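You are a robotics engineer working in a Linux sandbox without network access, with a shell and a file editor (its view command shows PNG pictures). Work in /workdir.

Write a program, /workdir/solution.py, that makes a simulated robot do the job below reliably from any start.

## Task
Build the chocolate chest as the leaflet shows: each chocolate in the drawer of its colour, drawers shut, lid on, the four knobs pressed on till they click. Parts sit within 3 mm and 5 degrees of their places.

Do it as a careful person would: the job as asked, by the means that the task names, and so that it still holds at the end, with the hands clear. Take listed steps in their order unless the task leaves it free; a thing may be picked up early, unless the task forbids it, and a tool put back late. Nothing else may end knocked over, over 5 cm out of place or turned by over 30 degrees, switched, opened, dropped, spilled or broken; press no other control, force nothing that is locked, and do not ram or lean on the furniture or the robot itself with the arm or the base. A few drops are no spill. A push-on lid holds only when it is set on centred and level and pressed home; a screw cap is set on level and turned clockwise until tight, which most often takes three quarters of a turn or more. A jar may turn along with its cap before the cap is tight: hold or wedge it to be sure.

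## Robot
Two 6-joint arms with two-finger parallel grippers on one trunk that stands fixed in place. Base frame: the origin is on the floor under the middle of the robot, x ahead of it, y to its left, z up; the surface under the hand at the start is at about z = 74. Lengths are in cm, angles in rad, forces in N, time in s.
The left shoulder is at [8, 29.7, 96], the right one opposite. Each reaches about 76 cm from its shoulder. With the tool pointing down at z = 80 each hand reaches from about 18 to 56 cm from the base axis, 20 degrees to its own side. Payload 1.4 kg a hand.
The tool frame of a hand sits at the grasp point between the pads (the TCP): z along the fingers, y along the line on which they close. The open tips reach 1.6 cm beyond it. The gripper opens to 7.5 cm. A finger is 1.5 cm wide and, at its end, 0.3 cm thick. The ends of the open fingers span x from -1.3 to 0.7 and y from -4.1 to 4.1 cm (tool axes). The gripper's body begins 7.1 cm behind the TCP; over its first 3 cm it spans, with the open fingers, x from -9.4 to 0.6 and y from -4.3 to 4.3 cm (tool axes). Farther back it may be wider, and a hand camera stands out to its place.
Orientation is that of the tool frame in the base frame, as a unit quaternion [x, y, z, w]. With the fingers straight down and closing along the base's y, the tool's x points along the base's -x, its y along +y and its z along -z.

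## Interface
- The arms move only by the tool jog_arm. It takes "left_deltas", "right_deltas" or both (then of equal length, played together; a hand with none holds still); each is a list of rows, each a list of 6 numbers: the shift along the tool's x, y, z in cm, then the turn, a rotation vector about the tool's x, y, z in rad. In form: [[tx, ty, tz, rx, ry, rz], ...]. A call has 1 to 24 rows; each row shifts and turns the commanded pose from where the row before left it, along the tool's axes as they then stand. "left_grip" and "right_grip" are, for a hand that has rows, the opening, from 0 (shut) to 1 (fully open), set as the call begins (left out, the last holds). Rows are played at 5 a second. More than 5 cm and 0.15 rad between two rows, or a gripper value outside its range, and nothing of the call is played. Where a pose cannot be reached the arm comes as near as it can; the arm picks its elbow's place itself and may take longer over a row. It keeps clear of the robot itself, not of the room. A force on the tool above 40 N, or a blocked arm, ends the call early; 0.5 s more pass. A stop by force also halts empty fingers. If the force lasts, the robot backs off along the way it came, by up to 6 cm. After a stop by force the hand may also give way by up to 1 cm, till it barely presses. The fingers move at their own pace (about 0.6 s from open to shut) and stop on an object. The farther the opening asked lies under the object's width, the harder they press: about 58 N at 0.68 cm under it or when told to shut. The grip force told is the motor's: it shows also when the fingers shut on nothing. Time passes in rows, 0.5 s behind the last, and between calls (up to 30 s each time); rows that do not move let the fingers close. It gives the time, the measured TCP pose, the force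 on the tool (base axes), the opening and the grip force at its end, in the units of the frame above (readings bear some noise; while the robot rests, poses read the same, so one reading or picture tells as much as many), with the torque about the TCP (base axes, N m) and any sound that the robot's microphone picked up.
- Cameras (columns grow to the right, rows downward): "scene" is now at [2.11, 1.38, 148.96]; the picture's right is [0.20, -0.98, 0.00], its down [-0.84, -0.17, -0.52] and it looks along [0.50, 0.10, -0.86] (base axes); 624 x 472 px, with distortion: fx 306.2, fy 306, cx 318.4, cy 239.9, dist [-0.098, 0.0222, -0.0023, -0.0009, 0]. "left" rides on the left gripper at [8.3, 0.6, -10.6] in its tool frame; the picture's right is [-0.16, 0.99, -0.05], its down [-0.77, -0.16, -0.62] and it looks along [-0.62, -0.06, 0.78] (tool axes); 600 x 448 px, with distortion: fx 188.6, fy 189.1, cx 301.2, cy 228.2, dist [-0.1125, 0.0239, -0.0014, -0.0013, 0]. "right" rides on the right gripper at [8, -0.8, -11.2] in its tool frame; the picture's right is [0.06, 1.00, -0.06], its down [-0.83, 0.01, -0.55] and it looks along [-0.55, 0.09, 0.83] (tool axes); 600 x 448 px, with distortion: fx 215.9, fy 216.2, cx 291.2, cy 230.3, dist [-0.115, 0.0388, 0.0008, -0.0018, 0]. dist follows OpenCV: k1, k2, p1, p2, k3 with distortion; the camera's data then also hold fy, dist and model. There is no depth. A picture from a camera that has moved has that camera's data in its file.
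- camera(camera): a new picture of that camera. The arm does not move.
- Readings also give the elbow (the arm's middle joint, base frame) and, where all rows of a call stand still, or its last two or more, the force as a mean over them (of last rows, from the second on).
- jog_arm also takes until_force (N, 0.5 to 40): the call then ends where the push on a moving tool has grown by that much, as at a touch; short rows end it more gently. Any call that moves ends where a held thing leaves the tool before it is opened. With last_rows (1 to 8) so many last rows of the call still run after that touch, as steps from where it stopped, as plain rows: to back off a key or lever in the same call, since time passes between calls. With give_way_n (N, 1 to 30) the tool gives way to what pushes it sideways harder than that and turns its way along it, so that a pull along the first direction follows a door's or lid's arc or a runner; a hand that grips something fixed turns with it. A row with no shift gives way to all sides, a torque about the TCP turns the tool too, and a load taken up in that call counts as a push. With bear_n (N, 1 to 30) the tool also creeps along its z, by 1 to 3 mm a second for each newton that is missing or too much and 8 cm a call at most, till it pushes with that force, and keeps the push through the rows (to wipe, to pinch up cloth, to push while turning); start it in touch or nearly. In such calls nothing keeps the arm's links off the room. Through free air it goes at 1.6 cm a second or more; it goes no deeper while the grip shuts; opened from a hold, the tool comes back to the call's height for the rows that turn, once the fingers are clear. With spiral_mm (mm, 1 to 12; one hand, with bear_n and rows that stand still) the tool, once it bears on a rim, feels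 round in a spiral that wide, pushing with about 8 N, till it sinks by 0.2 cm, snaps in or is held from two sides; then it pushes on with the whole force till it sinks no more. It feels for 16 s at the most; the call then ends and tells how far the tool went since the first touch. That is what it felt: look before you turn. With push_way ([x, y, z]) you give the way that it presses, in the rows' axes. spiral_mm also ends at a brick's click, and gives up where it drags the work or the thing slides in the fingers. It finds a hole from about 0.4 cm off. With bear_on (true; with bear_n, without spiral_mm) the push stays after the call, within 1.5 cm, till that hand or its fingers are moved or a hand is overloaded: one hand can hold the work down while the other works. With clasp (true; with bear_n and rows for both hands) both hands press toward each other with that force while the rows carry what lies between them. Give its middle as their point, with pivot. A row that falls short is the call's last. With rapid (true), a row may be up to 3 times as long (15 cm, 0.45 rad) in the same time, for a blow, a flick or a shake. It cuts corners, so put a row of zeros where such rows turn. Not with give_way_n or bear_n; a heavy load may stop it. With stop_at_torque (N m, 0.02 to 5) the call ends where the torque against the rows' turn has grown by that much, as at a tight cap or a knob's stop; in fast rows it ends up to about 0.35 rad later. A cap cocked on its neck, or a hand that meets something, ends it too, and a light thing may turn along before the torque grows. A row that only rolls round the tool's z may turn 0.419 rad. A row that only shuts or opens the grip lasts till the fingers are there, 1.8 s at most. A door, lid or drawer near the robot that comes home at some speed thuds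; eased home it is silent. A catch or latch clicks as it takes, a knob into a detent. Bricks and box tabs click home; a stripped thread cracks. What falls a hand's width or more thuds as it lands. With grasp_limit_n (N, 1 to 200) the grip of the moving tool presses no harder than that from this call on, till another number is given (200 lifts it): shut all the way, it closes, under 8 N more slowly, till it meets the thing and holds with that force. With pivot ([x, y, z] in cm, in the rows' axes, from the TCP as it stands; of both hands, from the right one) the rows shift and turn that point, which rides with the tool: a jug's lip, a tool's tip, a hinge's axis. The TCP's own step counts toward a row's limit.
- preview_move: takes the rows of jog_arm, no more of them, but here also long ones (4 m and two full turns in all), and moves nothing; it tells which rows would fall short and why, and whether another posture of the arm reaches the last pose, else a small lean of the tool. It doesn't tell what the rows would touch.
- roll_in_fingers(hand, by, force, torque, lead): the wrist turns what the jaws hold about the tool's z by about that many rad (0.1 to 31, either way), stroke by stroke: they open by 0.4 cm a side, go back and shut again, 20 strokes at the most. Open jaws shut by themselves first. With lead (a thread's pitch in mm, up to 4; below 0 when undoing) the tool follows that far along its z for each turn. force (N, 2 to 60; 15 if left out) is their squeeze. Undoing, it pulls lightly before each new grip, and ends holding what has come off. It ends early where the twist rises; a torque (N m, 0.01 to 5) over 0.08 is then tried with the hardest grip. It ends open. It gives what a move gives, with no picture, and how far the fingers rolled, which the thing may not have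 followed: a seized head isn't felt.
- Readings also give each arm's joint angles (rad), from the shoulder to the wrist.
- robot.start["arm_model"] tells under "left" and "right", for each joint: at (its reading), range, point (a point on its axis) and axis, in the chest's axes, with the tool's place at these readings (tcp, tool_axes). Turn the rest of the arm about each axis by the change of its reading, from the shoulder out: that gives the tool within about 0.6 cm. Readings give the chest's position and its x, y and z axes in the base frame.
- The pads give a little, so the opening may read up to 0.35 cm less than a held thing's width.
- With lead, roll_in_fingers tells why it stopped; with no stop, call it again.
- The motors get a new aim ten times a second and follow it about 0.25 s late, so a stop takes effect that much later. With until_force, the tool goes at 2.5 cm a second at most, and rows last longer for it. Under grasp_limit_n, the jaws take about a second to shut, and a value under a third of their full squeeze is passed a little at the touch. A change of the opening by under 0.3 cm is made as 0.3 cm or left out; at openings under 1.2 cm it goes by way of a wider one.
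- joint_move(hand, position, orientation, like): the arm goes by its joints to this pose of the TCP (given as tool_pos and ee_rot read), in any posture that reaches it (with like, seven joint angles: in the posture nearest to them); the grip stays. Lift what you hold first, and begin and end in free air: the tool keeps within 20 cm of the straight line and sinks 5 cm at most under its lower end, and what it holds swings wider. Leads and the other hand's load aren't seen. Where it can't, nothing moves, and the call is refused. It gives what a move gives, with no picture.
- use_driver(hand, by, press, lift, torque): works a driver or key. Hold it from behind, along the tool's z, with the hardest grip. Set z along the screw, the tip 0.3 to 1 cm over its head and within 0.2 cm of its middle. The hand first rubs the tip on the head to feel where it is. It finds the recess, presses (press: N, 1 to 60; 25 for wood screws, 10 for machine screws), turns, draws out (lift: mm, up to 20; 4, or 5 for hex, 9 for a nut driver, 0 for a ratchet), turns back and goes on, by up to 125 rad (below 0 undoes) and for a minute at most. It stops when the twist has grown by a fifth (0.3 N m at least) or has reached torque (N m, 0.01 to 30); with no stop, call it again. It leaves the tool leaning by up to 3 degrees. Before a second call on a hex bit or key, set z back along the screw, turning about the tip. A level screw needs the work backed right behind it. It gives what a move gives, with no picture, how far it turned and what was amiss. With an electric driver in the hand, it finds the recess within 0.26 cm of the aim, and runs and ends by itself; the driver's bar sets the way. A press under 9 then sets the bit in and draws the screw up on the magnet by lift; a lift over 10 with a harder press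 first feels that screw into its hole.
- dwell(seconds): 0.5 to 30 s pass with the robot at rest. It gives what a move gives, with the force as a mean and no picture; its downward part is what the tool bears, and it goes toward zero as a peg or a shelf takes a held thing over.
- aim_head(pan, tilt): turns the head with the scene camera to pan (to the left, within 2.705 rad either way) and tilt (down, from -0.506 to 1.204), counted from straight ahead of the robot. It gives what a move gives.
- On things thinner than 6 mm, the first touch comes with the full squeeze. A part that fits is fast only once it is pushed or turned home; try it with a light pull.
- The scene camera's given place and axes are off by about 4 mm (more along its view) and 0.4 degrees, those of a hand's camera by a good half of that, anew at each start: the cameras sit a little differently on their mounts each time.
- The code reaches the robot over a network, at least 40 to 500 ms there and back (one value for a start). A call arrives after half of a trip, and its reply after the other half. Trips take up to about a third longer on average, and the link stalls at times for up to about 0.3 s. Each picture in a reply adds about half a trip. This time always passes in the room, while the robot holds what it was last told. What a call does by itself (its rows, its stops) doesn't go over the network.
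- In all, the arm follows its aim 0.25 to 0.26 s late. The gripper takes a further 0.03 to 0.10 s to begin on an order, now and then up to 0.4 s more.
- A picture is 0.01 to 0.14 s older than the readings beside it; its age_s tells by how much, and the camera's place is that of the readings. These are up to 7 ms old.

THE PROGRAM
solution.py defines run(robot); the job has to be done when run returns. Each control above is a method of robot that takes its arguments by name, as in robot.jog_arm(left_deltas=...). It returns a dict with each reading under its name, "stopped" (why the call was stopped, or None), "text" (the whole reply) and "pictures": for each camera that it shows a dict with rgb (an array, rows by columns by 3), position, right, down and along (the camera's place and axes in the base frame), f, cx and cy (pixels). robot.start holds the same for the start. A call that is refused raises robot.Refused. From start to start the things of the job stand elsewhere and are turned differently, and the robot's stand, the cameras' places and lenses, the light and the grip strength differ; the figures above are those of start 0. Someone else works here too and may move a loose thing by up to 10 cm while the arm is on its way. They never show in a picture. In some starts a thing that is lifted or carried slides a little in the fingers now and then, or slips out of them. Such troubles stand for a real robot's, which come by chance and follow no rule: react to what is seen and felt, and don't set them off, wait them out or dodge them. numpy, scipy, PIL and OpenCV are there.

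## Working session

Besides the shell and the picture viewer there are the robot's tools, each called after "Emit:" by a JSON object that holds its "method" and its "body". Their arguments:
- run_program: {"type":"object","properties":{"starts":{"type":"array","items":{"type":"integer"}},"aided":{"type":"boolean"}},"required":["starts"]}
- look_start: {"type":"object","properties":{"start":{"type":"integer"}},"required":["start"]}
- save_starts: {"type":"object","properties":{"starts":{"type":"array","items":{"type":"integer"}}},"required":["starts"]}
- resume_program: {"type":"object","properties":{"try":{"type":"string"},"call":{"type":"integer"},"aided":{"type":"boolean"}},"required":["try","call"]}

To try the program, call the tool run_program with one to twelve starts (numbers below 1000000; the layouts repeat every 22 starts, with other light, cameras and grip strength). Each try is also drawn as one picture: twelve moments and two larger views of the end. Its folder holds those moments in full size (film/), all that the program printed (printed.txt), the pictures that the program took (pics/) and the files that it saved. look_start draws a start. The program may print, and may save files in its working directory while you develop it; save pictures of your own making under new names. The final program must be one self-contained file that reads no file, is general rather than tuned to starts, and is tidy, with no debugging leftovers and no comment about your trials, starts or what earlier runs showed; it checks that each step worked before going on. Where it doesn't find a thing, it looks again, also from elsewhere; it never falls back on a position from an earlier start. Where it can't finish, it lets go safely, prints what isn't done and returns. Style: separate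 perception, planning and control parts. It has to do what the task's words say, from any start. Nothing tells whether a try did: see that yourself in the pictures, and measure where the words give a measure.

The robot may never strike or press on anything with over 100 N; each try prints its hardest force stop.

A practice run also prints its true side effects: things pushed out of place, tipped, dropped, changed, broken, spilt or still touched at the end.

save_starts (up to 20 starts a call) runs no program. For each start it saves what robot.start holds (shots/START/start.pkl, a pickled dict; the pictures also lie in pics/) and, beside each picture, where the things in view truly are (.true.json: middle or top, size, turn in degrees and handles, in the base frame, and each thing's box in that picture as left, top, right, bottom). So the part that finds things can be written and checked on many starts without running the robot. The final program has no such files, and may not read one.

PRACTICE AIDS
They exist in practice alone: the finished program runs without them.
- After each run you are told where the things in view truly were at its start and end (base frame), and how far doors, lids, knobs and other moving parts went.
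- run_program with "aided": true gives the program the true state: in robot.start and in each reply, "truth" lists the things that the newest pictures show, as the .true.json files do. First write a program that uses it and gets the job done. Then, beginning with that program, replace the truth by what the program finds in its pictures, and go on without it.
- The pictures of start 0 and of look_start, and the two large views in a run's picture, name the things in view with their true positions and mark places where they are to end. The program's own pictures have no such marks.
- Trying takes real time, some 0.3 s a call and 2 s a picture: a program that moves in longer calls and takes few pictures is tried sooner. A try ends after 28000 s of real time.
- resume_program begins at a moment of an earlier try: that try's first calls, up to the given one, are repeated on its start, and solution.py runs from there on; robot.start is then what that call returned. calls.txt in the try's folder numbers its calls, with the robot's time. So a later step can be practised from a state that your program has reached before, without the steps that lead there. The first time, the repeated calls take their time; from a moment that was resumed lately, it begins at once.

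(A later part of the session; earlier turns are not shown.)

```bash
cd /workdir; cat src/j_control.py
```

```text
# =============================================================================
# Control: soft joints with friction, steered by their readings and by sight
# =============================================================================

FRICTION = np.array([4, 1, 6, 6, 6, 5]) / 1000
SHOULDER_FRICTION_BY_LOAD = 0.0014
STOP_SCATTER = np.array([1.0, 1.5, 2.0, 2.0, 2.2, 2.0]) / 1000
RUN_UP = np.array([0, 12, -13, 14, 12, 12]) / 1000
STIFFNESS = np.array([80, 80, 80, 10, 10, 10]) * 100
JOINT_SETS = np.array(list(itertools.product((0.0, 1.0), repeat=6)))


class Trouble(Exception):
    """A step did not work out; it may be tried again."""


class Link:
    """The robot's controls, with an ear for clicks."""

    def __init__(self, robot):
        self.robot, self.clicks = robot, 0

    def call(self, control, **arguments):
        try:
            reply = getattr(self.robot, control)(**arguments)
        except self.robot.Refused as refusal:
            raise Trouble(f"{control} is refused: {refusal}") from refusal
        self.clicks += any(line.startswith("heard") and ("snap" in line or "click" in line)
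                           for line in reply["text"].splitlines())
        return reply


def gauge(tool, points, axes, tolerance):
    """The matrix that turns a shift and turn of the tool into errors of points that it carries.

    The errors are taken along `axes`, in units of `tolerance` (for all, by axis or by point).
    """
    return np.vstack([np.c_[axes.T, -axes.T @ skew(point - tool[:3, 3])] / allowed[:, None]
                      for point, allowed in zip(points, np.broadcast_to(tolerance, points.shape))]
                     + [np.eye(6)[3:] / 0.06])


def tool_gauge(tool, tolerance):
    return gauge(tool, apply(tool, [(0, -2, 1), (0, 2, 1), (-1, 0, -1)]), np.eye(3), tolerance)


def play(aims, **options):
    """Play motor aims, given for one arm or both, as rows; False if the robot stopped early."""
    link, belief = next((arm.link, arm.belief) for arm in aims)
    reply = link.call("jog_arm", **{arm.hand + "_deltas": arm.rows(aims[arm]) for arm in aims}, **options)
    belief.read(reply)
    for arm in aims:
        arm.aim = arm.q if reply["stopped"] else aims[arm][-1]
        pressed = abs(arm.aim - arm.q) > 0.003
        belief.arms[arm.hand].play[pressed] = np.sign(arm.aim - arm.q)[pressed]
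    if reply["stopped"]:
        for arm in aims:
            arm.restate()
        for part in (arm.holding() for arm in aims):
            if part and "left the tool" in reply["stopped"]:
                belief.lose(part)
                raise Trouble(f"the {part.name} has slipped out")
    return not reply["stopped"]


def clasp(rest, forces):
    """Let arms push with given forces, without leaving their `rest` postures."""
    goals = {arm: q + jacobian(arm.hand, q)[:3].T @ forces[arm] / STIFFNESS for arm, q in rest.items()}
    count = max(len(arm.steps(arm.aim, goal, 0.8)) for arm, goal in goals.items())
    return play({arm: [*np.linspace(arm.aim, goal, min(count, 22) + 1)[1:], goal]
                 for arm, goal in goals.items()})


class Arm:
    """One arm. It keeps the commanded pose, and learns how far each joint stops short of it."""

    def __init__(self, link, belief, hand):
        self.link, self.belief, self.hand = link, belief, hand
        self.aim, self.grasp = self.q, None
        self.bias, self.friction, self.way = np.zeros(6), FRICTION.copy(), np.zeros(6)
        self.restate()

    @property
    def q(self):
        return self.belief.arms[self.hand].q

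    @property
    def gap(self):
        return self.belief.arms[self.hand].gap

    @property
    def tool(self):
        return self.belief.pose(self.hand)

    def holding(self):
        return next((part for part in self.belief.parts if part.parent == self.hand), None)

    def restate(self):
        """Set the commanded pose outright, so that program and robot agree on it."""
        T = forward(self.hand, np.clip(self.aim, JOINT_LOW + 0.01, JOINT_HIGH - 0.01))
        with suppress(Trouble):
            self.belief.read(self.link.call(
                "joint_move", hand=self.hand, position=T[:3, 3].tolist(),
                orientation=Rotation.from_matrix(T[:3, :3]).as_quat().tolist()))

    def relax(self):
        """Drop what is left of the last command, and with it any push."""
        if self.send(self.steps(self.aim, self.q, 3.0)):
            self.restate()

    def rows(self, aims):
        poses = [forward(self.hand, q) for q in [self.aim, *aims]]
        return [untwist(inv(a) @ b).tolist() for a, b in zip(poses, poses[1:])]

    def send(self, aims, opening=None, **options):
        if opening is not None:
            options[self.hand + "_grip"] = float(np.clip(opening / FULLY_OPEN, 0, 1))
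        return all(play({self: aims[first:first + 24]}, **options) for first in range(0, len(aims), 24))

    def steps(self, start, goal, step):
        """Even steps of the joints, each within `step` cm and the turn that a row allows."""
        for count in itertools.count(int(abs(goal - start).max() / 0.14) + 1):
            aims = np.linspace(start, goal, count + 1)
            poses = [forward(self.hand, q) for q in aims]
            if (np.array([separation(a, b) for a, b in zip(poses, poses[1:])]) < (step, 0.13)).all():
                return list(aims[1:])

    def sweep(self, postures, opening=None, step=3.2):
        """Pass through postures; if the robot stops on the way, go on more slowly."""
        for posture_ in postures:
            for slower in (1, 2, 3):
                aims = self.steps(self.aim, posture_, step / slower)
                last = posture_ is postures[-1]
                if last:
                    aims[-1:] = [posture_ + ([self.aim, *aims][-2] - posture_) * k for k in (0.3, 0, 0)]
                if self.send(aims, opening):
                    break
            else:
                return False
        return self.arrived()

    def arrived(self):
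        """The robot holds back from its own body without a word; the readings tell."""
        there = abs(self.aim - self.q).max() < 0.06
        if not there:
            self.relax()
        return there

    def travel(self, q, opening=None):
        if abs(q - self.q).max() > 0.3:
            self.restate()
        held = [part for part in self.belief.located() if part.root().parent == self.hand]
        back = inv(self.tool)
        room = Room(self.belief, self.hand, dict.fromkeys(held))
        load = [(part.shape, back @ self.belief.pose(part)) for part in held]
        return self.sweep(room.route(self.q, q, max(self.gap, opening or 0), load), opening)

    def shut(self, squeeze, opening):
        return self.send([self.aim], opening, grasp_limit_n=squeeze)

    def open(self, opening):
        return self.send([self.aim], min(opening, FULLY_OPEN))

    def motors(self, T):
        """Motor angles that truly bring the tool to T, with all known errors taken out."""
        q = self.belief.motors_for(self.hand, T, -0.02)
        if q is None:
            return None
        return q + self.belief[self.hand, "offset"] - self.belief.joint_error(self.hand, q)

    def lead(self, way):
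        """How far the aim of each joint must be ahead of it to move it that way."""
        load = abs(gravity_torques(self.hand, self.q)) * np.eye(6)[1]
        return self.bias + way * (self.friction + SHOULDER_FRICTION_BY_LOAD * load)

    def follow(self, moves, **options):
        """Turn the joints by each row of `moves` in turn, leading them by friction and play."""
        belief, taken_up = self.belief, self.belief.arms[self.hand].play
        way, furthest, aims = np.zeros(6), np.zeros(6), []
        for move in moves:
            turning = abs(move - furthest) > np.where(way == 0, 1e-5, 0.002)
            way = np.where(turning, np.sign(move - furthest), way)
            furthest = np.where((move - furthest) * way > 0, move, furthest)
            slack = -belief[self.hand, "play"] * (way - taken_up) * abs(way)
            aims += self.steps(aims[-1] if aims else self.aim, self.q + move + slack + self.lead(way), 4.5)
        self.way = way
        return self.send(aims + aims[-1:], **options)

    def glide(self, poses, step=0.6, care=None, **options):
        """Move the tool along straight lines.

        `care` is a gauge of the errors that matter. Joints whose move would add more scatter
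        than it removes error stay where they are.
        """
        path = [U for a, b in zip([self.tool, *poses], poses) for U in straight(a, b, step, 0.1)]
        targets = [self.motors(T) for T in [self.tool, *path]]
        if any(q is None for q in targets):
            return False
        moves = np.array(targets[1:]) - targets[0]
        active, wanted = self.choose_joints(moves, care)
        moves += np.outer(np.linspace(0, 1, len(moves) + 1)[1:], wanted - moves[-1])
        return self.follow(moves * active, **options)

    def withdraw(self, way=None):
        for distance in (3, 2):
            if self.glide([backed_off(self.tool, distance, way)], step=1.0):
                break

    def lift(self, up):
        """Raise the hand; if its load sticks, pull harder by aiming higher."""
        start = self.tool
        for height in (2.5, 3.5, 4.5, 6.0):
            goals = [shifted(start, up * height * share) for share in (1, 0.7, 0.4, 0)]
            self.glide([next((T for T in goals if self.motors(T) is not None), start)])
            if (self.tool[:3, 3] - start[:3, 3]) @ up > 1.0:
                break

    def nudge(self, T, care):
        """A small move. Most joints would stick and then jump, so they take a run-up."""
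        start, goal = self.motors(self.tool), self.motors(T)
        if start is None or goal is None:
            return False
        active, wanted = self.choose_joints(np.array([goal - start]), care)
        return self.follow([wanted - RUN_UP * active * k for k in (1, 1, 0.5, 0)])

    def choose_joints(self, moves, care):
        J = (tool_gauge(self.tool, 0.1) if care is None else care) @ jacobian(
            self.hand, self.q + moves[-1] + self.belief[self.hand, "offset"])
        needed, choices = abs(moves).max(axis=0) > 0.02, []
        for active in JOINT_SETS[(JOINT_SETS >= needed).all(axis=1)]:
            wanted = moves[-1] * active
            wanted += np.linalg.solve((J * active).T @ (J * active) + np.eye(6) * 300,
                                      (J * active).T @ J @ (moves[-1] - wanted))
            miss = np.sum((J @ (wanted - moves[-1])) ** 2) + np.sum((J * active * STOP_SCATTER) ** 2)
            choices.append((miss + 1e3 * (not active.any()), active, wanted))
        return min(choices, key=lambda choice: choice[0])[1:]

    def learn_friction(self, start):
        """After a move through free air: see how far the joints have stopped short."""
        error = (self.aim - self.q - self.lead(self.way)).clip(-0.012, 0.012) * abs(self.way)
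        error *= (abs(self.q - start) > 0.0012) | (error * self.way > 0) | (RUN_UP != 0)
        self.bias = (self.bias + 0.4 * error).clip(-0.015, 0.015)
        self.friction = (self.friction + 0.15 * error * self.way).clip(FRICTION - 0.004, 0.015)

    def miss(self, T, care):
        """The largest error by a gauge, between the tool and T."""
        tool = self.tool
        return abs(care @ np.r_[T[:3, 3] - tool[:3, 3], rot_log(T[:3, :3] @ tool[:3, :3].T)]).max()

    def trim(self, T, care, tries=4):
        """Correct by the readings till the tool is at T, as the gauge has it."""
        for _ in range(tries):
            start, near = self.q, separation(self.tool, T)[0] < 0.8
            if self.miss(T, care) < 1 or not (
                    (self.nudge(T, care) if near else self.glide([T], 1.0)) and self.arrived()):
                break
            self.learn_friction(start)
        return self.miss(T, care) < 1
```

```bash
cd /workdir; cat src/k_skills.py
```

```text
# =============================================================================
# Skills 1: looking and searching
# =============================================================================

OVERVIEW = dict(pan=0.25, tilt=0.95)
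SEARCH_GRID = ((55, 10), (55, 35), (35, 42), (28, 15), (35, -18), (55, -18))


class Observer:
    def __init__(self, robot):
        self.link, self.belief = Link(robot), Belief(robot.start)
        self.lenses = {hand: Lens(robot.start["pictures"][hand]) for hand in HANDS}
        self.arms = {hand: Arm(self.link, self.belief, hand) for hand in HANDS}
        add = self.belief.add_part
        self.carcass, self.lid, self.shelf = add("carcass"), add("lid"), add("shelf")
        self.drawers = {flavour: add("drawer", flavour) for flavour in FLAVOURS}
        self.stand, self.divider = add("stand"), add("divider")
        self.chocolates = {flavour: add("chocolate", flavour) for flavour in FLAVOURS}
        self.knobs = [add("knob") for _ in BAYS]
        self.belief.put(self.divider, self.stand, pose(Z * STAND_FLOOR), np.zeros(6))
        self.table = None

    def park(self, hands=HANDS):
        for hand in hands:
            if abs(self.arms[hand].q - PARKED[hand]).max() > 0.1:
                self.arms[hand].travel(PARKED[hand])

    def use(self, hand):
        self.park([other(hand)])
        return self.arms[hand]

    def view(self, camera):
        shot = self.link.call("camera", camera=camera)["pictures"][camera]
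        if camera not in self.lenses:
            self.lenses[camera] = Lens(shot)
        return View(self.belief, camera, self.lenses[camera], shot)

    def look(self, arm, *focus):
        view = self.view(arm.hand)
        track(view, focus)
        return view

    def look_at(self, point, distance, *focus, hand=None, **wishes):
        """Look at a point with the given or else the nearer hand; with the other if need be."""
        first = hand or min(HANDS, key=lambda name: norm(point - ARM_BASE[name]))
        for name in (first, other(first)):
            arm = self.use(name)
            q = plan_view(self.belief, name, point, distance, room_needed=1.5, **wishes)
            if q is not None and not arm.holding() and arm.travel(q, FULLY_OPEN):
                break
        return self.look(arm, *focus)

    def inspect(self, part, **wishes):
        middle = apply(self.belief.pose(part), part.shape.middle)
        return self.look_at(middle, 19 + part.shape.radius, part, part.root(), **wishes)

    def survey(self):
        """Look over the whole table from the head: what has moved, and what is missing?"""
        belief = self.belief
        self.park()
        belief.loosen("scene", HEAD_DOUBT * 0.3)
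        view = self.view("scene")
        if self.table is None:
            self.table = table_outline(view)
            belief.walls.append(side_wall(self.table))
        loose = [part for part in belief.located() if part.parent is None]
        track(view, loose)
        for part in loose:
            if view.denies(part) and view.fits[part].shown > 0.8 and view.fits[part].fill < 0.55:
                part.located = False
        for part in belief.parts:
            if not part.located and not part.tumbled:
                find(view, part, self.table, [UPRIGHT])
        return view

    def calibrate(self, arm):
        """Look at the large parts from unlike postures, which shows the arm's own errors."""
        belief, seen = self.belief, []
        ahead = np.array([42, ARM_BASE[arm.hand][1] / 2])
        targets = sorted((part for part in belief.located() if part.shape.radius > 4),
                         key=lambda part: norm(belief.pose(part)[:2, 3] - ahead) - 4 * part.shape.radius)
        for distance, room_needed in ((30, 7), (26, 5), (22, 3.5), (20, 3), (20, 3)):
            for part in targets:
                middle = apply(belief.pose(part), Z * part.shape.high[2] * 0.8)
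                q = plan_view(belief, arm.hand, middle, distance, seen, room_needed)
                if q is not None:
                    seen.append(q)
                    arm.travel(q, FULLY_OPEN)
                    view = self.view(arm.hand)
                    track_fingers(view)
                    track(view)
                    break

    def is_in_haunt(self, part):
        """Look whether a lost part is in the seat that it came from or was going to."""
        haunt, part.haunt = part.haunt, None
        if haunt is None or not haunt[0].root().located:
            return False
        self.belief.put(part, *haunt, ANY_WAY * 0.1)
        view = self.inspect(part)
        if not view.confirms(part) and not track_part(view, part, 2.0 if part.kind == "drawer" else 0.7):
            self.belief.lose(part)
        return part.located

    def locate(self, part):
        """Look for a part till it is found: from the head, then closely from two sides."""
        belief, part = self.belief, part.root()
        last = belief.pose(part)[:2, 3]
        if part.located or self.is_in_haunt(part):
            return
        view = self.survey()
        if part.located:
            return
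        patches = sightings(view, part, joined(belief.pieces(part)), view.bodies().values(), self.table)
        spots = sorted((on_level(view, pixel, 1.0)[:2] for pixel in patches), key=lambda s: norm(s - last))
        for spot in [*spots[:3], *[last] * part.tumbled, *SEARCH_GRID]:
            part.tumbled = True
            view = self.look_at(np.append(spot, belief.table + 1), 23 + part.shape.radius, along=Z)
            if make_out(view, part, self.table):
                view = self.inspect(part, hand=view.name, unlike=[self.arms[view.name].q])
                if make_out(view, part, self.table) or not view.denies(part):
                    return
                part.located = False
        raise Trouble(f"the {part.name} is not to be seen")


# =============================================================================
# Skills 2: picking up, setting down and changing the grasp
# =============================================================================

SQUEEZE = {"chocolate": 1.5, "sides": 6.0, "faces": 6.0, "ends": 1.0, "edges": 2.0}
FULL_SQUEEZE = 200
FINGER_END = np.array([-0.1, PAD_MIDDLE, FINGER_TIP - 0.25])
HANDOVER = pose((40, 2, 20), rot_z(rad(42)))


class Worker(Observer):
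    def __init__(self, robot):
        super().__init__(robot)
        self.home, self.failed_grasps = None, []

    def go(self, arm, tool, opening=None):
        q = posture(self.belief, arm.hand, tool, 0.0)
        if q is None or not arm.travel(q, opening):
            raise Trouble(f"the {arm.hand} hand does not get to its place")

    def make_sure_of(self, arm, part):
        """Look at a part that is about to be grasped."""
        sought = self.stand if part.parent is self.stand else part
        view = self.look(arm, sought, sought.root())
        if sought.parent is None and (view.confirms(sought) or view.denies(sought)):
            make_out(view, sought, self.table)
        if view.denies(sought) and sought.parent not in HANDS:
            if sought.parent is not None:
                self.belief.lose(sought)
            sought.located = False
            raise Trouble(f"the {part.name} is not where it was")

    def approach(self, arm, part, grasp):
        """Bring the open jaws round a part; False if it lies otherwise than planned for."""
        belief, planned = self.belief, self.belief.pose(part)

        def target():
            return belief.pose(part) @ tool_in_part(grasp, belief.scale)

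        for distance in (7, 2.5):
            q = posture(belief, arm.hand, backed_off(target(), distance), 0.01)
            if q is not None:
                arm.travel(q, opening_for(grasp, belief.scale))
                self.make_sure_of(arm, part)
                if (np.array(separation(planned, belief.pose(part))) > (1.5, 0.25)).any():
                    return False
        if separation(arm.tool, target())[0] > 5 or not any(
                arm.trim(target(), tool_gauge(target(), tolerance)) for tolerance in (0.15, 0.35)):
            self.failed_grasps.append((arm.hand, grasp))
            arm.withdraw()
            raise Trouble(f"the hand does not get to the {part.name}")
        if grasp.style == "edges":
            arm.glide([shifted(target(), -0.4 * Z)], step=0.2)
        return True

    def pick(self, arm, part, grasp):
        """Shut the jaws that stand round a part, and lift it."""
        belief, giver = self.belief, self.arms.get(part.parent)
        width, seated = grasp.width * belief.scale, isinstance(part.parent, Part)
        up = belief.pose(part)[:3, :3] @ grasp.lean[:, 2] if seated else Z
        arm.shut(SQUEEZE.get(part.kind, SQUEEZE.get(grasp.style, FULL_SQUEEZE)),
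                 width - 0.1 if grasp.style == "edges" else 0)
        if abs(arm.gap + 0.08 - width) > (1.2 if part is self.lid else 0.4):
            self.failed_grasps.append((arm.hand, grasp))
            arm.open(opening_for(grasp, belief.scale))
            arm.withdraw()
            raise Trouble(f"the fingers have missed the {part.name}")
        part.haunt = (part.parent, part.local) if seated else None
        self.take_hold(arm, part, grasp)
        if giver:
            giver.open(FULLY_OPEN)
            giver.withdraw(-giver.tool[:3, 2])
        arm.lift(up)
        self.check_hold(arm, part, self.look(arm, part))
        part.tumbled = False

    def take_hold(self, arm, part, grasp):
        """The pads centre the part and lay its faces flat against them."""
        belief = self.belief
        belief.attach(part, arm.hand)
        belief.loosen(part, (0.06, 0.3, 0.06, 0.08, 0.02, 0.08))
        R = part.local[:3, :3]
        lever, closing = R @ grasp.point * belief.scale, R @ grasp.axes[:, 1]
        J = np.array([[*Y, *np.cross(lever, Y)], [0, 0, 0, *X], [0, 0, 0, *Z]])
        error = np.r_[PAD_MIDDLE - part.local[1, 3] - lever[1], np.cross(closing, Y)[::2]]
        flat = 0.025 if grasp.style in ("round", "ends", "edges") else 0.005
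        information = np.diag(np.array([0.04, flat, flat]) ** -2)
        belief.update(belief.columns(part, J), information, information @ error)
        arm.grasp = settled(grasp)

    def check_hold(self, arm, part, view):
        """A thin wall hardly shows in the opening, so there the picture has the say."""
        width = arm.grasp.width * self.belief.scale
        felt = arm.gap > min(0.45 * width, 1.0)
        if not felt and not (width < 0.25 and not view.denies(part)):
            self.belief.lose(part)
            raise Trouble(f"the {part.name} is not in the hand")
        if view.denies(part) and view.fits[part].fill < 0.85 and not track_part(view, part, 1.5):
            raise Trouble(f"the {part.name} has shifted in the hand")
        tips = apply(inv(part.local), FINGER_END) / self.belief.scale
        if norm(tips - np.clip(tips, part.shape.low, part.shape.high)) > 0.35:
            raise Trouble(f"the {part.name} is sliding out of the hand")

    def let_go(self, arm, part, parent, local, spare=None, way=None):
        self.belief.put(part, parent, local, (ON_TABLE if parent is None else ANY_WAY) * 0.12)
        arm.open(max(arm.gap, 0) + (spare or arm.grasp.spare))
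        arm.withdraw(way)

    def set_down(self, arm, part, T):
        belief = self.belief
        for height in (2.0, 1.2, 0.6):
            q = posture(belief, arm.hand, shifted(T, Z * height) @ inv(part.local), 0.01)
            if q is not None and arm.travel(q):
                break
        else:
            raise Trouble(f"the {part.name} does not get to its place")
        view = self.look(arm, part)
        if view.denies(part):
            track_part(view, part, 1.5)
        above = shifted(T, Z * 0.4) @ inv(part.local)
        arm.trim(above, gauge(above, apply(T, part.shape.boxes[0]), np.eye(3), (0.3, 0.3, 0.12)))
        arm.glide([shifted(above, -Z * 0.5)], step=0.3)
        rest = come_to_rest(belief, part, belief.pose(part))
        self.let_go(arm, part, None, shifted(rest, -Z * belief.table))
        part.tumbled = not lies_upright(belief, part)
        if self.look(arm, part).denies(part):
            belief.lose(part)
            self.locate(part)

    def stations(self, part):
        zone = work_zone(self.home, self.belief.scale)
        return stations_for(self.belief, part, self.table, zone[:0] if part is self.carcass else zone)

    def put_aside(self, arm):
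        """Set a held part down: right below if there is room, else in a free place."""
        belief, part = self.belief, arm.holding()
        room, tool = Room(belief, arm.hand, {part: None}, False), inv(part.local)
        self.use(arm.hand)
        for T in [come_to_rest(belief, part, belief.pose(part))] + [T for T, _ in self.stations(part)]:
            q = posture(belief, arm.hand, shifted(T, Z * 0.6) @ tool, 0.03)
            if q is not None and room.clearance(q, arm.gap + 2, [(part.shape, part.local)]) > 0.4:
                return self.set_down(arm, part, T)
        raise Trouble(f"there is no place for the {part.name}")

    def hold_out(self, plate):
        """A plate that lies flat is taken by its ends and held upright for the other hand."""
        belief = self.belief
        arm = self.fetch(plate, lambda hand, grasp: 0 if (hand, grasp.style) == ("right", "edges") else None)
        self.check_hold(arm, plate, self.look(arm, plate))
        middle = pose(plate.shape.middle * belief.scale)
        alike = [plate.local @ middle @ pose(R=R) @ inv(middle)
                 for R in (UPRIGHT, rot_x(math.pi), rot_y(math.pi), rot_z(math.pi))]
        plate.local = max(alike, key=lambda local: local[2, 0] - local[0, 2])
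        self.go(arm, shifted(HANDOVER, Z * belief.table) @ inv(plate.local))
        self.check_hold(arm, plate, self.look(arm, plate))

    def fetch(self, part, end_cost):
        """Get a part into a hand with a grasp that `end_cost` accepts; gives the arm."""
        belief = self.belief
        for _ in range(9):
            self.locate(part)
            holder = self.arms.get(part.parent)
            if holder and end_cost(holder.hand, holder.grasp) is not None:
                return self.use(holder.hand)
            if part.kind == "drawer" and part.facing < FACING_SURE and lies_upright(belief, part):
                self.inspect(part, along=belief.pose(part)[:3, 1])
            stands = part is not self.divider or not lies_upright(belief, part)
            hands = [hand for hand in HANDS if not self.arms[hand].holding()]
            leg = plan_transfer(belief, part, hands, end_cost, self.stations(part) if stands else [],
                                self.failed_grasps)
            if leg is None:
                raise Trouble(f"there is no way to grasp the {part.name}")
            hand, grasp, station = leg
            arm = self.arms[hand] if holder else self.use(hand)
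            if self.approach(arm, part, grasp):
                self.pick(arm, part, grasp)
                if station is not None:
                    self.set_down(self.use(hand), part, station)
        raise Trouble(f"the {part.name} does not come to hand")

    def move(self, part, places):
        """Move a part over the table to the first of some places (pose, cost) that it can go to."""
        @lru_cache(maxsize=None)
        def room(hand, index):
            return Room(self.belief, hand, {part: places[index][0]}, False)

        def best_place(hand, grasp):
            for index, (T, toll) in enumerate(places):
                cost = grasp_cost(room(hand, index), grasp, T, 0.05 if part.parent == hand else 0.12)
                if cost is not None:
                    return cost + toll, T
            return None, None

        arm = self.fetch(part, lambda hand, grasp: best_place(hand, grasp)[0])
        self.set_down(arm, part, best_place(arm.hand, arm.grasp)[1])
```

```bash
cd /workdir; cat src/l_fitting.py src/m_job.py; cat dev/hooks.py dev/x3.py dev/aid.py
```

```text
# =============================================================================
# Skills 3: fitting parts into the chest
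# =============================================================================

PRESS_FORCES = (4, 7, 10, 14, 18, 23, 29)


class Fitter(Worker):
    def place_on(self, parent, local):
        return self.belief.pose(parent) @ self.belief.scaled(local)

    def watch(self, arm, part, *others):
        view = self.look(arm, part, *others, self.carcass)
        if part.parent == arm.hand:
            self.check_hold(arm, part, view)
        if view.denies(self.carcass) and not track_part(view, self.carcass, 2.0):
            raise Trouble("the chest is not where it was")
        return view

    def look_from_side(self, arm, plate):
        """A hand sees a plate that it holds only edge on, so the other hand looks at its face."""
        helper, T = self.arms[other(arm.hand)], self.belief.pose(plate)
        q = plan_view(self.belief, helper.hand, T[:3, 3] + Z, 29, along=T[:3, 0])
        if q is not None and helper.travel(q, FULLY_OPEN):
            self.belief.loosen(plate, freedom(plate) * 0.3)
            self.look(helper, plate, self.carcass)
        self.park([helper.hand])

    def steer(self, arm, part, parent, local, points, step):
        """Move, look and correct till points of the held part are where `local` puts them."""
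        def goal():
            place = self.place_on(parent, local)
            tool = place @ inv(part.local)
            return tool, gauge(tool, apply(place, points * self.belief.scale),
                               self.belief.pose(parent)[:3, :3], step.tolerance)

        chest = self.belief.pose(self.carcass)
        for _ in range(4 if step.free else 2):
            tool, care = goal()
            if step.free:
                arm.trim(tool, care * 1.2)
            else:
                arm.glide([tool], step=0.35, care=care)
            self.watch(arm, part, parent)
            if arm.miss(*goal()) < 1:
                return True
            if separation(chest, self.belief.pose(self.carcass))[0] > 0.35:
                return False
        return step.free and arm.miss(*goal()) < 2.5

    def guide(self, arm, step, aim, turn):
        """Lead a held part through the stages of its way; False where it catches."""
        part, parent = step.part, step.parent
        self.watch(arm, part, parent)
        if part is self.divider:
            self.look_from_side(arm, part)
        if part.kind == "knob":
            self.back_chest(parent)
        self.link.clicks, points = 0, apply(inv(turn), step.way.points)
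        through = all(self.steer(arm, part, parent, aim @ stage_.offset @ turn, points, stage_)
                      for stage_ in step.way.stages[1:])
        if part.kind != "knob":
            return through
        part.fast = (through or self.link.clicks > 0) and self.press_home(arm, part, parent)
        return part.fast

    def insert(self, step):
        """Fetch a part and put it into its seat; where it catches, draw back and aim anew."""
        belief, part, parent, seat, way = self.belief, *step
        seating = plan_seating(belief, part, self.place_on(parent, seat), way)
        arm = self.fetch(part, lambda hand, grasp: seating(hand, grasp)[0])
        turn = seating(arm.hand, arm.grasp)[1]

        def tool_at(stage_):
            return self.place_on(parent, seat @ stage_.offset @ turn) @ inv(part.local)

        self.go(arm, tool_at(way.stages[0]))
        rest = belief.scaled(seat) @ pose(R=rot_z(yaw_of(turn)))
        part.haunt, is_in = (parent, rest), False
        for step_aside in (0, 1, -1, 2, -2):
            try:
                is_in = self.guide(arm, step, seat @ pose(way.doubt * step_aside), turn)
            finally:
                if not is_in and arm.holding():
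                    arm.glide([tool_at(stage_) for stage_ in way.stages[1::-1]])
            if is_in:
                short = (inv(self.place_on(parent, seat)) @ belief.pose(part))[1, 3]
                self.let_go(arm, part, parent, shifted(rest, Y * short * (part.kind == "drawer")),
                            way.spare, way.retreat)
                return self.check_seat(arm, part)
        raise Trouble(f"the {part.name} does not go in")

    def check_seat(self, arm, part):
        """Look at a part that has been let go; from above, if it does not show from here."""
        view = self.watch(arm, part, part.parent)
        if not view.confirms(part):
            view = self.inspect(part, hand=arm.hand, along=Z)
        if view.denies(part) and view.fits[part].fill < 0.8:
            self.belief.lose(part)
            raise Trouble(f"the {part.name} has not stayed in its seat")

    def back_chest(self, drawer):
        """Set the right hand's fingertips against the back wall, behind a drawer's peg."""
        belief, arm, chest = self.belief, self.arms["right"], self.carcass
        tool, opening = plan_backing(belief, chest, drawer)
        if tool is None:
            raise Trouble("the right hand does not get behind the chest")
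        if (np.array(separation(arm.tool, belief.pose(chest) @ tool)) > (1.5, 0.1)).any():
            self.go(arm, belief.pose(chest) @ shifted(tool, 1.2 * Y), opening)
        self.look(arm, chest)
        arm.glide([belief.pose(chest) @ shifted(tool, -0.05 * Y)], step=0.4)
        self.look(arm, chest)

    def press_home(self, arm, knob, drawer):
        """Press a knob against the backing hand, ever harder till it clicks.

        If no click is heard, a light pull tells: a knob that is fast takes the drawer along.
        """
        backer, push = self.arms["right"], self.belief.pose(self.carcass)[:3, 1]
        rest = {arm: arm.q, backer: backer.q}
        for force in PRESS_FORCES:
            if self.link.clicks or not clasp(rest, {arm: push * force, backer: -push * force}):
                break
        clasp(rest, dict.fromkeys(rest, np.zeros(3)))
        if self.link.clicks:
            return True
        arm.glide([shifted(arm.tool, -0.9 * push)], step=0.3)
        self.watch(arm, knob, drawer)
        return separation(self.belief.pose(knob), self.place_on(drawer, PEG))[0] < 0.15

    def push_home(self, step):
        """Push a part that lies in the chest to the back, with both fingertips."""
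        belief, arm, part, push = self.belief, self.use("left"), step.part, step.way.push
        seat = belief.scaled(step.seat)
        tips = seat @ pose(push.point * belief.scale, tool_axes(QUARTER, rad(44)))

        def tool(ahead, up=0.0):
            return belief.pose(self.carcass) @ shifted(tips, (0, ahead, up)) @ pose((0.6, 0, -FINGER_TIP))

        for beyond in (0.15, 0.3, 0.45):
            start = min(part.local[1, 3] - seat[1, 3], 0) - 1.2
            start -= 1.9 * any(kin.kind == "knob" for kin in belief.family(part))
            self.go(arm, tool(start), push.opening)
            arm.trim(tool(start), tool_gauge(tool(start), (0.1 + 0.1 * push.opening, ) * 2 + (0.3,)))
            arm.glide([tool(beyond)], step=0.35, care=tool_gauge(tool(beyond), 0.2))
            belief.put(part, self.carcass, seat, freedom(part) * 0.2)
            arm.glide([tool(start), tool(start - 0.5, 3.0)], step=1.5)
            self.go(arm, belief.pose(self.carcass) @ seat @ push.lookout, FULLY_OPEN)
            self.check_seat(arm, part)
            if self.sits(step):
                return
        belief.attach(part, None)
        raise Trouble(f"the {part.name} does not go home")

    def sits(self, step):
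        """Whether a part was in its seat when it was last seen."""
        part = step.part
        off = inv(self.belief.scaled(step.seat)) @ part.local
        return (part.located and part.parent is step.parent and (part.fast or part.kind != "knob")
                and norm(off[:3, 3]) < (0.2 if step.way.push else 0.3) and tilt_of(off) < rad(4))


# =============================================================================
# The job
# =============================================================================

Step = namedtuple("Step", "part parent seat way")
TRIES = 10


class Builder(Fitter):
    def __init__(self, robot):
        super().__init__(robot)
        self.steps, self.divider_kept = [], False

    def prepare(self):
        """Find the parts, read the leaflet and learn the errors of both arms."""
        for hand in HANDS:
            self.arms[hand].sweep([PARKED[hand]])
        self.link.call("aim_head", **OVERVIEW)
        votes = read_leaflet(self.survey())
        self.steps = self.leaflet_steps(max(votes, key=votes.get))
        for hand in HANDS:
            self.calibrate(self.use(hand))

    def leaflet_steps(self, order):
        """What the leaflet shows, in its order; `order` gives each bay's colour."""
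        def frame_step(part):
            return Step(part, self.carcass, SEATS[part.kind], WAYS_IN[part.kind])

        def row_steps(bays, way):
            return ([Step(self.drawers[order[bay]], self.carcass, BAYS[bay], way) for bay in bays]
                    + [Step(self.chocolates[order[bay]], self.drawers[order[bay]], CUP,
                            WAYS_IN["chocolate"]) for bay in bays])

        return [frame_step(self.divider), *row_steps((1, 0), WAYS_IN["lower drawer"]),
                frame_step(self.shelf), *row_steps((3, 2), WAYS_IN["upper drawer"]),
                frame_step(self.lid),
                *(Step(knob, self.drawers[order[bay]], PEG, WAYS_IN["knob"])
                  for knob, bay in zip(self.knobs, (1, 0, 3, 2)))]

    def make_room(self, wanted):
        """Have the chest stand at its building place, with nothing but `wanted` near its front."""
        belief, chest = self.belief, self.carcass
        self.locate(chest)
        if self.home is None:
            self.home = plan_home(belief, chest, self.table)
        self.home[2, 3] = belief.table
        astray = (np.array(separation(belief.pose(chest), self.home)) > (2.5, 0.2)).any()
        astray &= self.lid.parent is not chest
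        for part in in_the_way(belief, chest, self.home if astray else belief.pose(chest)):
            if part is not self.stand and (astray or part is not wanted):
                self.move(part, self.stations(part))
        if astray:
            self.move(chest, [(self.home, 0)])

    def fit(self, step):
        part = step.part
        self.locate(part)
        self.make_room(part)
        if part is self.divider and part.parent is None and tilt_of(self.belief.pose(part)) > 1.2:
            self.hold_out(part)
        if not (self.sits(step) or step.way.push and part.parent is step.parent):
            self.insert(step)
        if step.way.push:
            self.push_home(step)
        if not self.sits(step):
            raise Trouble(f"the {part.name} does not sit right")

    def check_front(self):
        """Look at the finished chest, and put right what has moved."""
        arm, chest = self.use("left"), self.carcass
        self.go(arm, self.belief.pose(chest) @ pose((0, -8.5, 10.5), tool_axes(QUARTER, rad(35))), FULLY_OPEN)
        self.watch(arm, self.lid, *self.drawers.values())
        for step in self.steps:
            if step.part.kind in ("drawer", "lid") and not self.sits(step):
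                self.fit(step)

    def recover(self):
        """Empty the hands and see anew where everything is.

        The divider cannot stand by itself, so it gets a second chance in the hand.
        """
        for arm in self.arms.values():
            if arm.holding() is self.divider:
                self.divider_kept = not self.divider_kept
                if self.divider_kept:
                    continue
            if arm.holding():
                self.put_aside(arm)
        self.survey()
        for part in self.belief.parts:
            if part.tumbled:
                self.locate(part)

    def persist(self, action, *arguments):
        for attempt in range(TRIES):
            try:
                if attempt:
                    self.recover()
                return action(*arguments)
            except Trouble as trouble:
                print(f"Setback: {trouble}.")
        raise Trouble("too many setbacks in one step")

    def build(self):
        self.persist(self.prepare)
        for step in self.steps:
            self.persist(self.fit, step)
        self.persist(self.check_front)

    def clear_hands(self):
        for arm in self.arms.values():
            with suppress(Trouble):
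                if arm.holding():
                    self.put_aside(arm)
        with suppress(Trouble):
            self.park()


def run(robot):
    builder = Builder(robot)
    try:
        builder.build()
        print("The chest is built.")
    except Trouble as trouble:
        missing = [step.part.name for step in builder.steps if not builder.sits(step)]
        print(f"Stopped: {trouble}. Not done: {', '.join(missing) or 'the checks'}.")
    finally:
        builder.clear_hands()

import pickle,os,time,sys,traceback
class Spy:
    def __init__(s,robot):s.r=robot;s.start=robot.start;s.Refused=robot.Refused;s.n=0;s.clock=robot.start.get('clock',0);s.truth=None
    def __getattr__(s,k):
        if k.startswith('__'):raise AttributeError(k)
        def f(**kw):
            s.n+=1
            try:r=getattr(s.r,k)(**kw)
            except s.Refused as e:s.n-=1;log('REFUSED',k,e);raise
            s.clock=r.get('clock',s.clock);s.truth=r.get('truth',s.truth) if k=='camera' else s.truth
            if k!='camera':s.last=r
            if k=='camera':s.sum=int(np.asarray(r['pictures'][kw['camera']]['rgb']).sum(dtype='i8'))
            if r.get('stopped'):log('STOP',r['stopped'][:150])
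            extra=[l for l in r['text'].split('\n') if l and not l.startswith(('clock','left','right','chest','head'))]
            if extra and k!='camera' and not r.get('stopped') and not (len(extra)==1 and 'stops so far' in extra[0]):log('TEXT',' | '.join(extra)[:260])
            return r
        return f
SPY=None
def log(*a):
    with open('log.txt','a') as f:print('[%d %.0fs]'%(SPY.n,SPY.clock),*[round(float(x),2) if isinstance(x,(float,np.floating)) else x for x in a],file=f)
def mm(T):return (untwist(T)*([10]*3+[57.3]*3)).round(1)
_track=track
def track(view,focus=(),**kw):
    B=view.belief;C0=view.camera()[0];before={p:p.local.copy() for p in focus}
    _track(view,focus,**kw)
    if view.name!='scene':
        log('look',view.name[0],mm(inv(C0)@view.camera()[0]),sum(f.good for f in view.fits.values()),*['| %s %s'%(p.name,'%d %.2f %.2f %.2f %s'%(f.good,f.support,f.fill,f.shown,mm(inv(before[p])@p.local)) if (f:=view.fits.get(p)) else 'unseen') for p in dict.fromkeys(focus)])
    dump(view,focus)
def dump(view,focus):
    B=view.belief;os.makedirs('ov',exist_ok=True)
    placed=view.bodies()
    pickle.dump((view.name,view.lens.gain,view.told,inv(view.camera()[0])@pose(Z*(B.table+MAT)),B.arms[view.name].gap if view.name!='scene' else 0,
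        [((k.kind,k.flavour) if isinstance(k,Part) else k,T,s,view.confirms(k),k in view.fits,k in focus) for k,(sh,T,s) in placed.items() if isinstance(k,Part) or k==view.name],SPY.sum,view.camera()[0],SPY.truth),open('ov/%03d.pkl'%SPY.n,'wb'))
def wrap_method(cls,name,pre=None,post=None):
    f=getattr(cls,name)
    def g(s,*a,**k):
        if pre:pre(s,*a,**k)
        r=f(s,*a,**k)
        if post:post(s,r,*a,**k)
        return r
    g.__name__=name;setattr(cls,name,g)
wrap_method(Worker,'approach',lambda s,a,p,g:log('PICK',p.name,a.hand,g.style,g.point,g.pitch,round(57.3*norm(rot_log(g.lean))),'at',where(s.belief,p)))
wrap_method(Worker,'take_hold',lambda s,a,p,g:log('gap',a.gap,'of',g.width*s.belief.scale,SPY.last[a.hand+'_grasp_force']))
wrap_method(Worker,'set_down',lambda s,a,p,T:log('SETDOWN',p.name,T[:2,3].round(),round(math.degrees(yaw_of(T))),T[2,:3].round(1)))
wrap_method(Observer,'survey',None,lambda s,r:log('SURVEY missing',[p.name for p in s.belief.parts if not p.located],'wall',s.belief.walls[0],'off',offs(s.belief)))
wrap_method(Observer,'look_at',lambda s,p,*a,**k:log('LOOKAT',p.round()))
def where(B,p):
    T=B.pose(p);return '%s %d up %s'%((T[:3,3]-Z*B.table).round(1),math.degrees(yaw_of(T)),T[2,:3].round(1))
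def offs(B):
    L=parse_truth(SPY.truth or []);out=[]
    for p in B.located():
        m=apply(B.pose(p),p.shape.middle*B.scale);c=[(norm(m-t['centre']),T) for k,T,t in L if k==p.name]
        if c:
            d,T=min(c,key=lambda x:x[0]);a=0 if p.is_round else abs(math.degrees(wrap(yaw_of(T)-yaw_of(B.pose(p)),math.pi*(1+(p.kind=='carcass')))))
            if d>1.5 or a>12:out.append('%s %.1f %d'%(p.name,d,a))
    return out
_find=find
def find(view,part,table,turns=None,beat=0.0):
    t=time.process_time();r=_find(view,part,table,turns,beat)
    if view.name!='scene':
        log('FIND',part.name,'askew' if turns is None else len(turns),'beat',beat,r,*([view.fits[part].merit,where(view.belief,part)] if r else []),'%.0fs'%(time.process_time()-t),[(t['centre'],t['yaw'],t['tilt']) for k,T,t in parse_truth(SPY.truth or []) if k==part.name and r][:2])
        dump(view,[part])
    return r
def true_seat(job,step):
    L=parse_truth(SPY.truth or []);B=job.belief;C=[T for k,T,t in L if k=='carcass']
    if not C:return
    want=B.scaled(step.seat) if step.parent is job.carcass else B.scaled([s.seat for s in job.steps if s.part is step.parent][0])@B.scaled(step.seat)
    want=apply(want,step.part.shape.middle*B.scale)
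    c=[((apply(inv(C[0]),t['centre'])-want)*10,t['tilt']) for k,T,t in L if k==step.part.name]
    if c:e,t=min(c,key=lambda x:norm(x[0]));log('TRUE',step.part.name,e.round(1),t)
def _steer(s,r,arm,p,par,local,pts,step):
    pl=s.place_on(par,local);R=s.belief.pose(par)[:3,:3];k=s.belief.scale
    e=(apply(s.belief.pose(p),pts*k)-apply(pl,pts*k))@R*10
    log('STEER',p.name,step.offset[1:3,3],r,e[0].round(1),e[-1].round(1),'F',np.round(SPY.last[arm.hand+'_ft_force']))
wrap_method(Fitter,'steer',None,_steer)
wrap_method(Fitter,'insert',None,lambda s,r,st:log('INSERTED',st.part.name,mm(inv(s.belief.scaled(st.seat))@st.part.local)))
wrap_method(Fitter,'push_home',None,lambda s,r,st:log('SHUT',st.part.name,mm(inv(s.belief.scaled(st.seat))@st.part.local)))
wrap_method(Builder,'fit',None,lambda s,r,st:true_seat(s,st))
wrap_method(Arm,'relax',lambda s:log('RELAX',s.hand,((s.aim-s.q)*1000).round()))
def _glide(s,r,poses,*a,**k):
    q=s.motors(poses[-1])
    log('  glide',s.hand[0],r,'left',mm(inv(poses[-1])@s.tool),'aim-q',((s.aim-s.q)*1000).round().astype(int),'way',getattr(s,'way',np.zeros(6)).astype(int),'dq',None if q is None else ((q-s.q)*1000).round().astype(int),'q2 %.2f'%s.q[2])
wrap_method(Arm,'glide',None,_glide)
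wrap_method(Arm,'nudge',None,lambda s,r,T,c:_glide(s,'nudge',[T]))
_print=print
def print(*a,**k):
    if 'file' not in k:log('PRINT',*a)
    _print(*a,**k)
def checkpoint(job,name):
    job.arms['left'].send([job.arms['left'].aim]);job.link.robot=None
    class P(pickle.Pickler):
        def persistent_id(s,o):
            return o.__name__ if isinstance(o,type) and globals().get(o.__name__) is o and (o is Step or o.__module__==Part.__module__) else None
    f='/workdir/ck/%.1f_%.2f.pkl'%(SPY.clock,SPY.last['left_tool_pos'][0]);P(open(f,'wb')).dump((job,name,SPY.n))
    job.link.robot=SPY
    log('CHECKPOINT',name)
def refresh(job):
    for p in job.belief.parts:p.shape=shape_of(p.kind,p.flavour);[p.__dict__.setdefault(k,v) for k,v in vars(Part(p.kind,p.flavour)).items()]
    d=[s.part.flavour for s in job.steps if s.part.kind=='drawer'];job.steps=job.leaflet_steps([d[1],d[0],d[3],d[2]])
def restore(robot):
    import glob
    class U(pickle.Unpickler):
        def persistent_load(s,n):return globals()[n]
    key=lambda f:(lambda c,x:abs(c-robot.start['clock'])+5*abs(x-robot.start['left_tool_pos'][0]))(*map(float,os.path.basename(f)[:-4].split('_')))
    f=min(sorted(glob.glob('/workdir/ck/*.pkl'),key=os.path.getmtime)[::-1],key=key);job,name,SPY.n=U(open(f,'rb')).load();log('RESTORED',f,name,key(f))
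    job.link.robot=SPY;refresh(job)
    return job,name
def run(robot):
    global SPY
    SPY=Spy(robot);t0=time.process_time()
    job,name=restore(robot) if robot.start.get('clock',0)>1 else (Builder(SPY),None)
    try:experiment(job,name)
    except Exception:
        log(traceback.format_exc());_print(traceback.format_exc()[-700:])
    _print('cpu %.0f calls %d'%(time.process_time()-t0,SPY.n))
_clasp=clasp
def clasp(rest,forces):
    r=_clasp(rest,forces);log('CLASP',norm(list(forces.values())[0]),r,next(iter(rest)).link.clicks,*[mm(inv(forward(a.hand,q))@forward(a.hand,a.q)) for a,q in rest.items()]);return r
def experiment(job,name):
    if name is None:
        job.persist(job.prepare);log(job.belief.scale,job.belief.table);checkpoint(job,'-1')
    try:
        for n,step in list(enumerate(job.steps))[int(name)+1 if name else 0:]:
            job.persist(job.fit,step);checkpoint(job,str(n))
        job.persist(job.check_front);[true_seat(job,s) for s in job.steps];print('DONE')
    except Trouble as t:print(t)
    job.clear_hands()
TRIES=5
np.set_printoptions(precision=2,suppress=True,linewidth=200)
def parse_truth(tr):
    out=[]
    for t in tr:
        n=t['name'];w=n.split()
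        k={'chest carcass':'carcass','gold divider':'divider','white shelf insert':'shelf','gold bow lid':'lid','gold drawer knob':'knob'}.get(n)
        if 'paper drawer' in n:k=w[0]+' drawer'
        if 'foil chocolate' in n:k=w[0]+' chocolate'
        if not k:continue
        T=pose([*t['centre'][:2],t['foot_top_z'][0]],rot_z(rad(t['yaw'])))
        if 'drawer' in k:T=T@pose([0,0.25,0])
        out.append((k,T,t))
    return out
def truth_scale(tr):
    ref={'carcass':[15,9.25,9.06],'shelf':[12.15,6.43,3.8],'lid':[13.75,8.0,3.18]}
    a=b=0
    for k,T,t in parse_truth(tr):
        if k in ref:a+=np.dot(ref[k],t['size']);b+=np.dot(ref[k],ref[k])
    return a/b
def overlay(view,zoom=2,focus=None,size=None):
    v=cv2.resize(np.clip(view.image[...,::-1],0,255).astype('u1'),None,fx=zoom,fy=zoom,interpolation=cv2.INTER_CUBIC)
    placed=view.bodies();st=view.stage(list(placed.values()));c=view.lens.centre
    for i,k in enumerate(placed):
        if isinstance(k,tuple):continue
        o=st.outline(i,5/zoom+1)
        if k is focus and len(o.pixels):c=o.pixels.mean(0)
        col=(255,255,0) if view.confirms(k) else (0,0,255) if k in view.fits else (0,255,255)
        for u in o.pixels:
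            u=np.round((u+.5)*zoom-.5).astype(int);v[u[1]:u[1]+1+(zoom>2),u[0]:u[0]+1+(zoom>2)]=col
    if size:
        x0,y0=(np.clip(c-size/2,0,np.array(view.lens.size)-size)*zoom).astype(int);v=v[y0:y0+int(size*zoom),x0:x0+int(size*zoom)]
    return np.ascontiguousarray(v[::-1,::-1] if view.name!='scene' else v)
def grid(ims,cols,f):
    H=max(i.shape[0] for i in ims);W=max(i.shape[1] for i in ims);M=np.zeros((-(-len(ims)//cols)*H,cols*W,3),'u1')
    for k,i in enumerate(ims): M[k//cols*H:k//cols*H+i.shape[0],k%cols*W:k%cols*W+i.shape[1]]=i
    cv2.imwrite(f,M)
```

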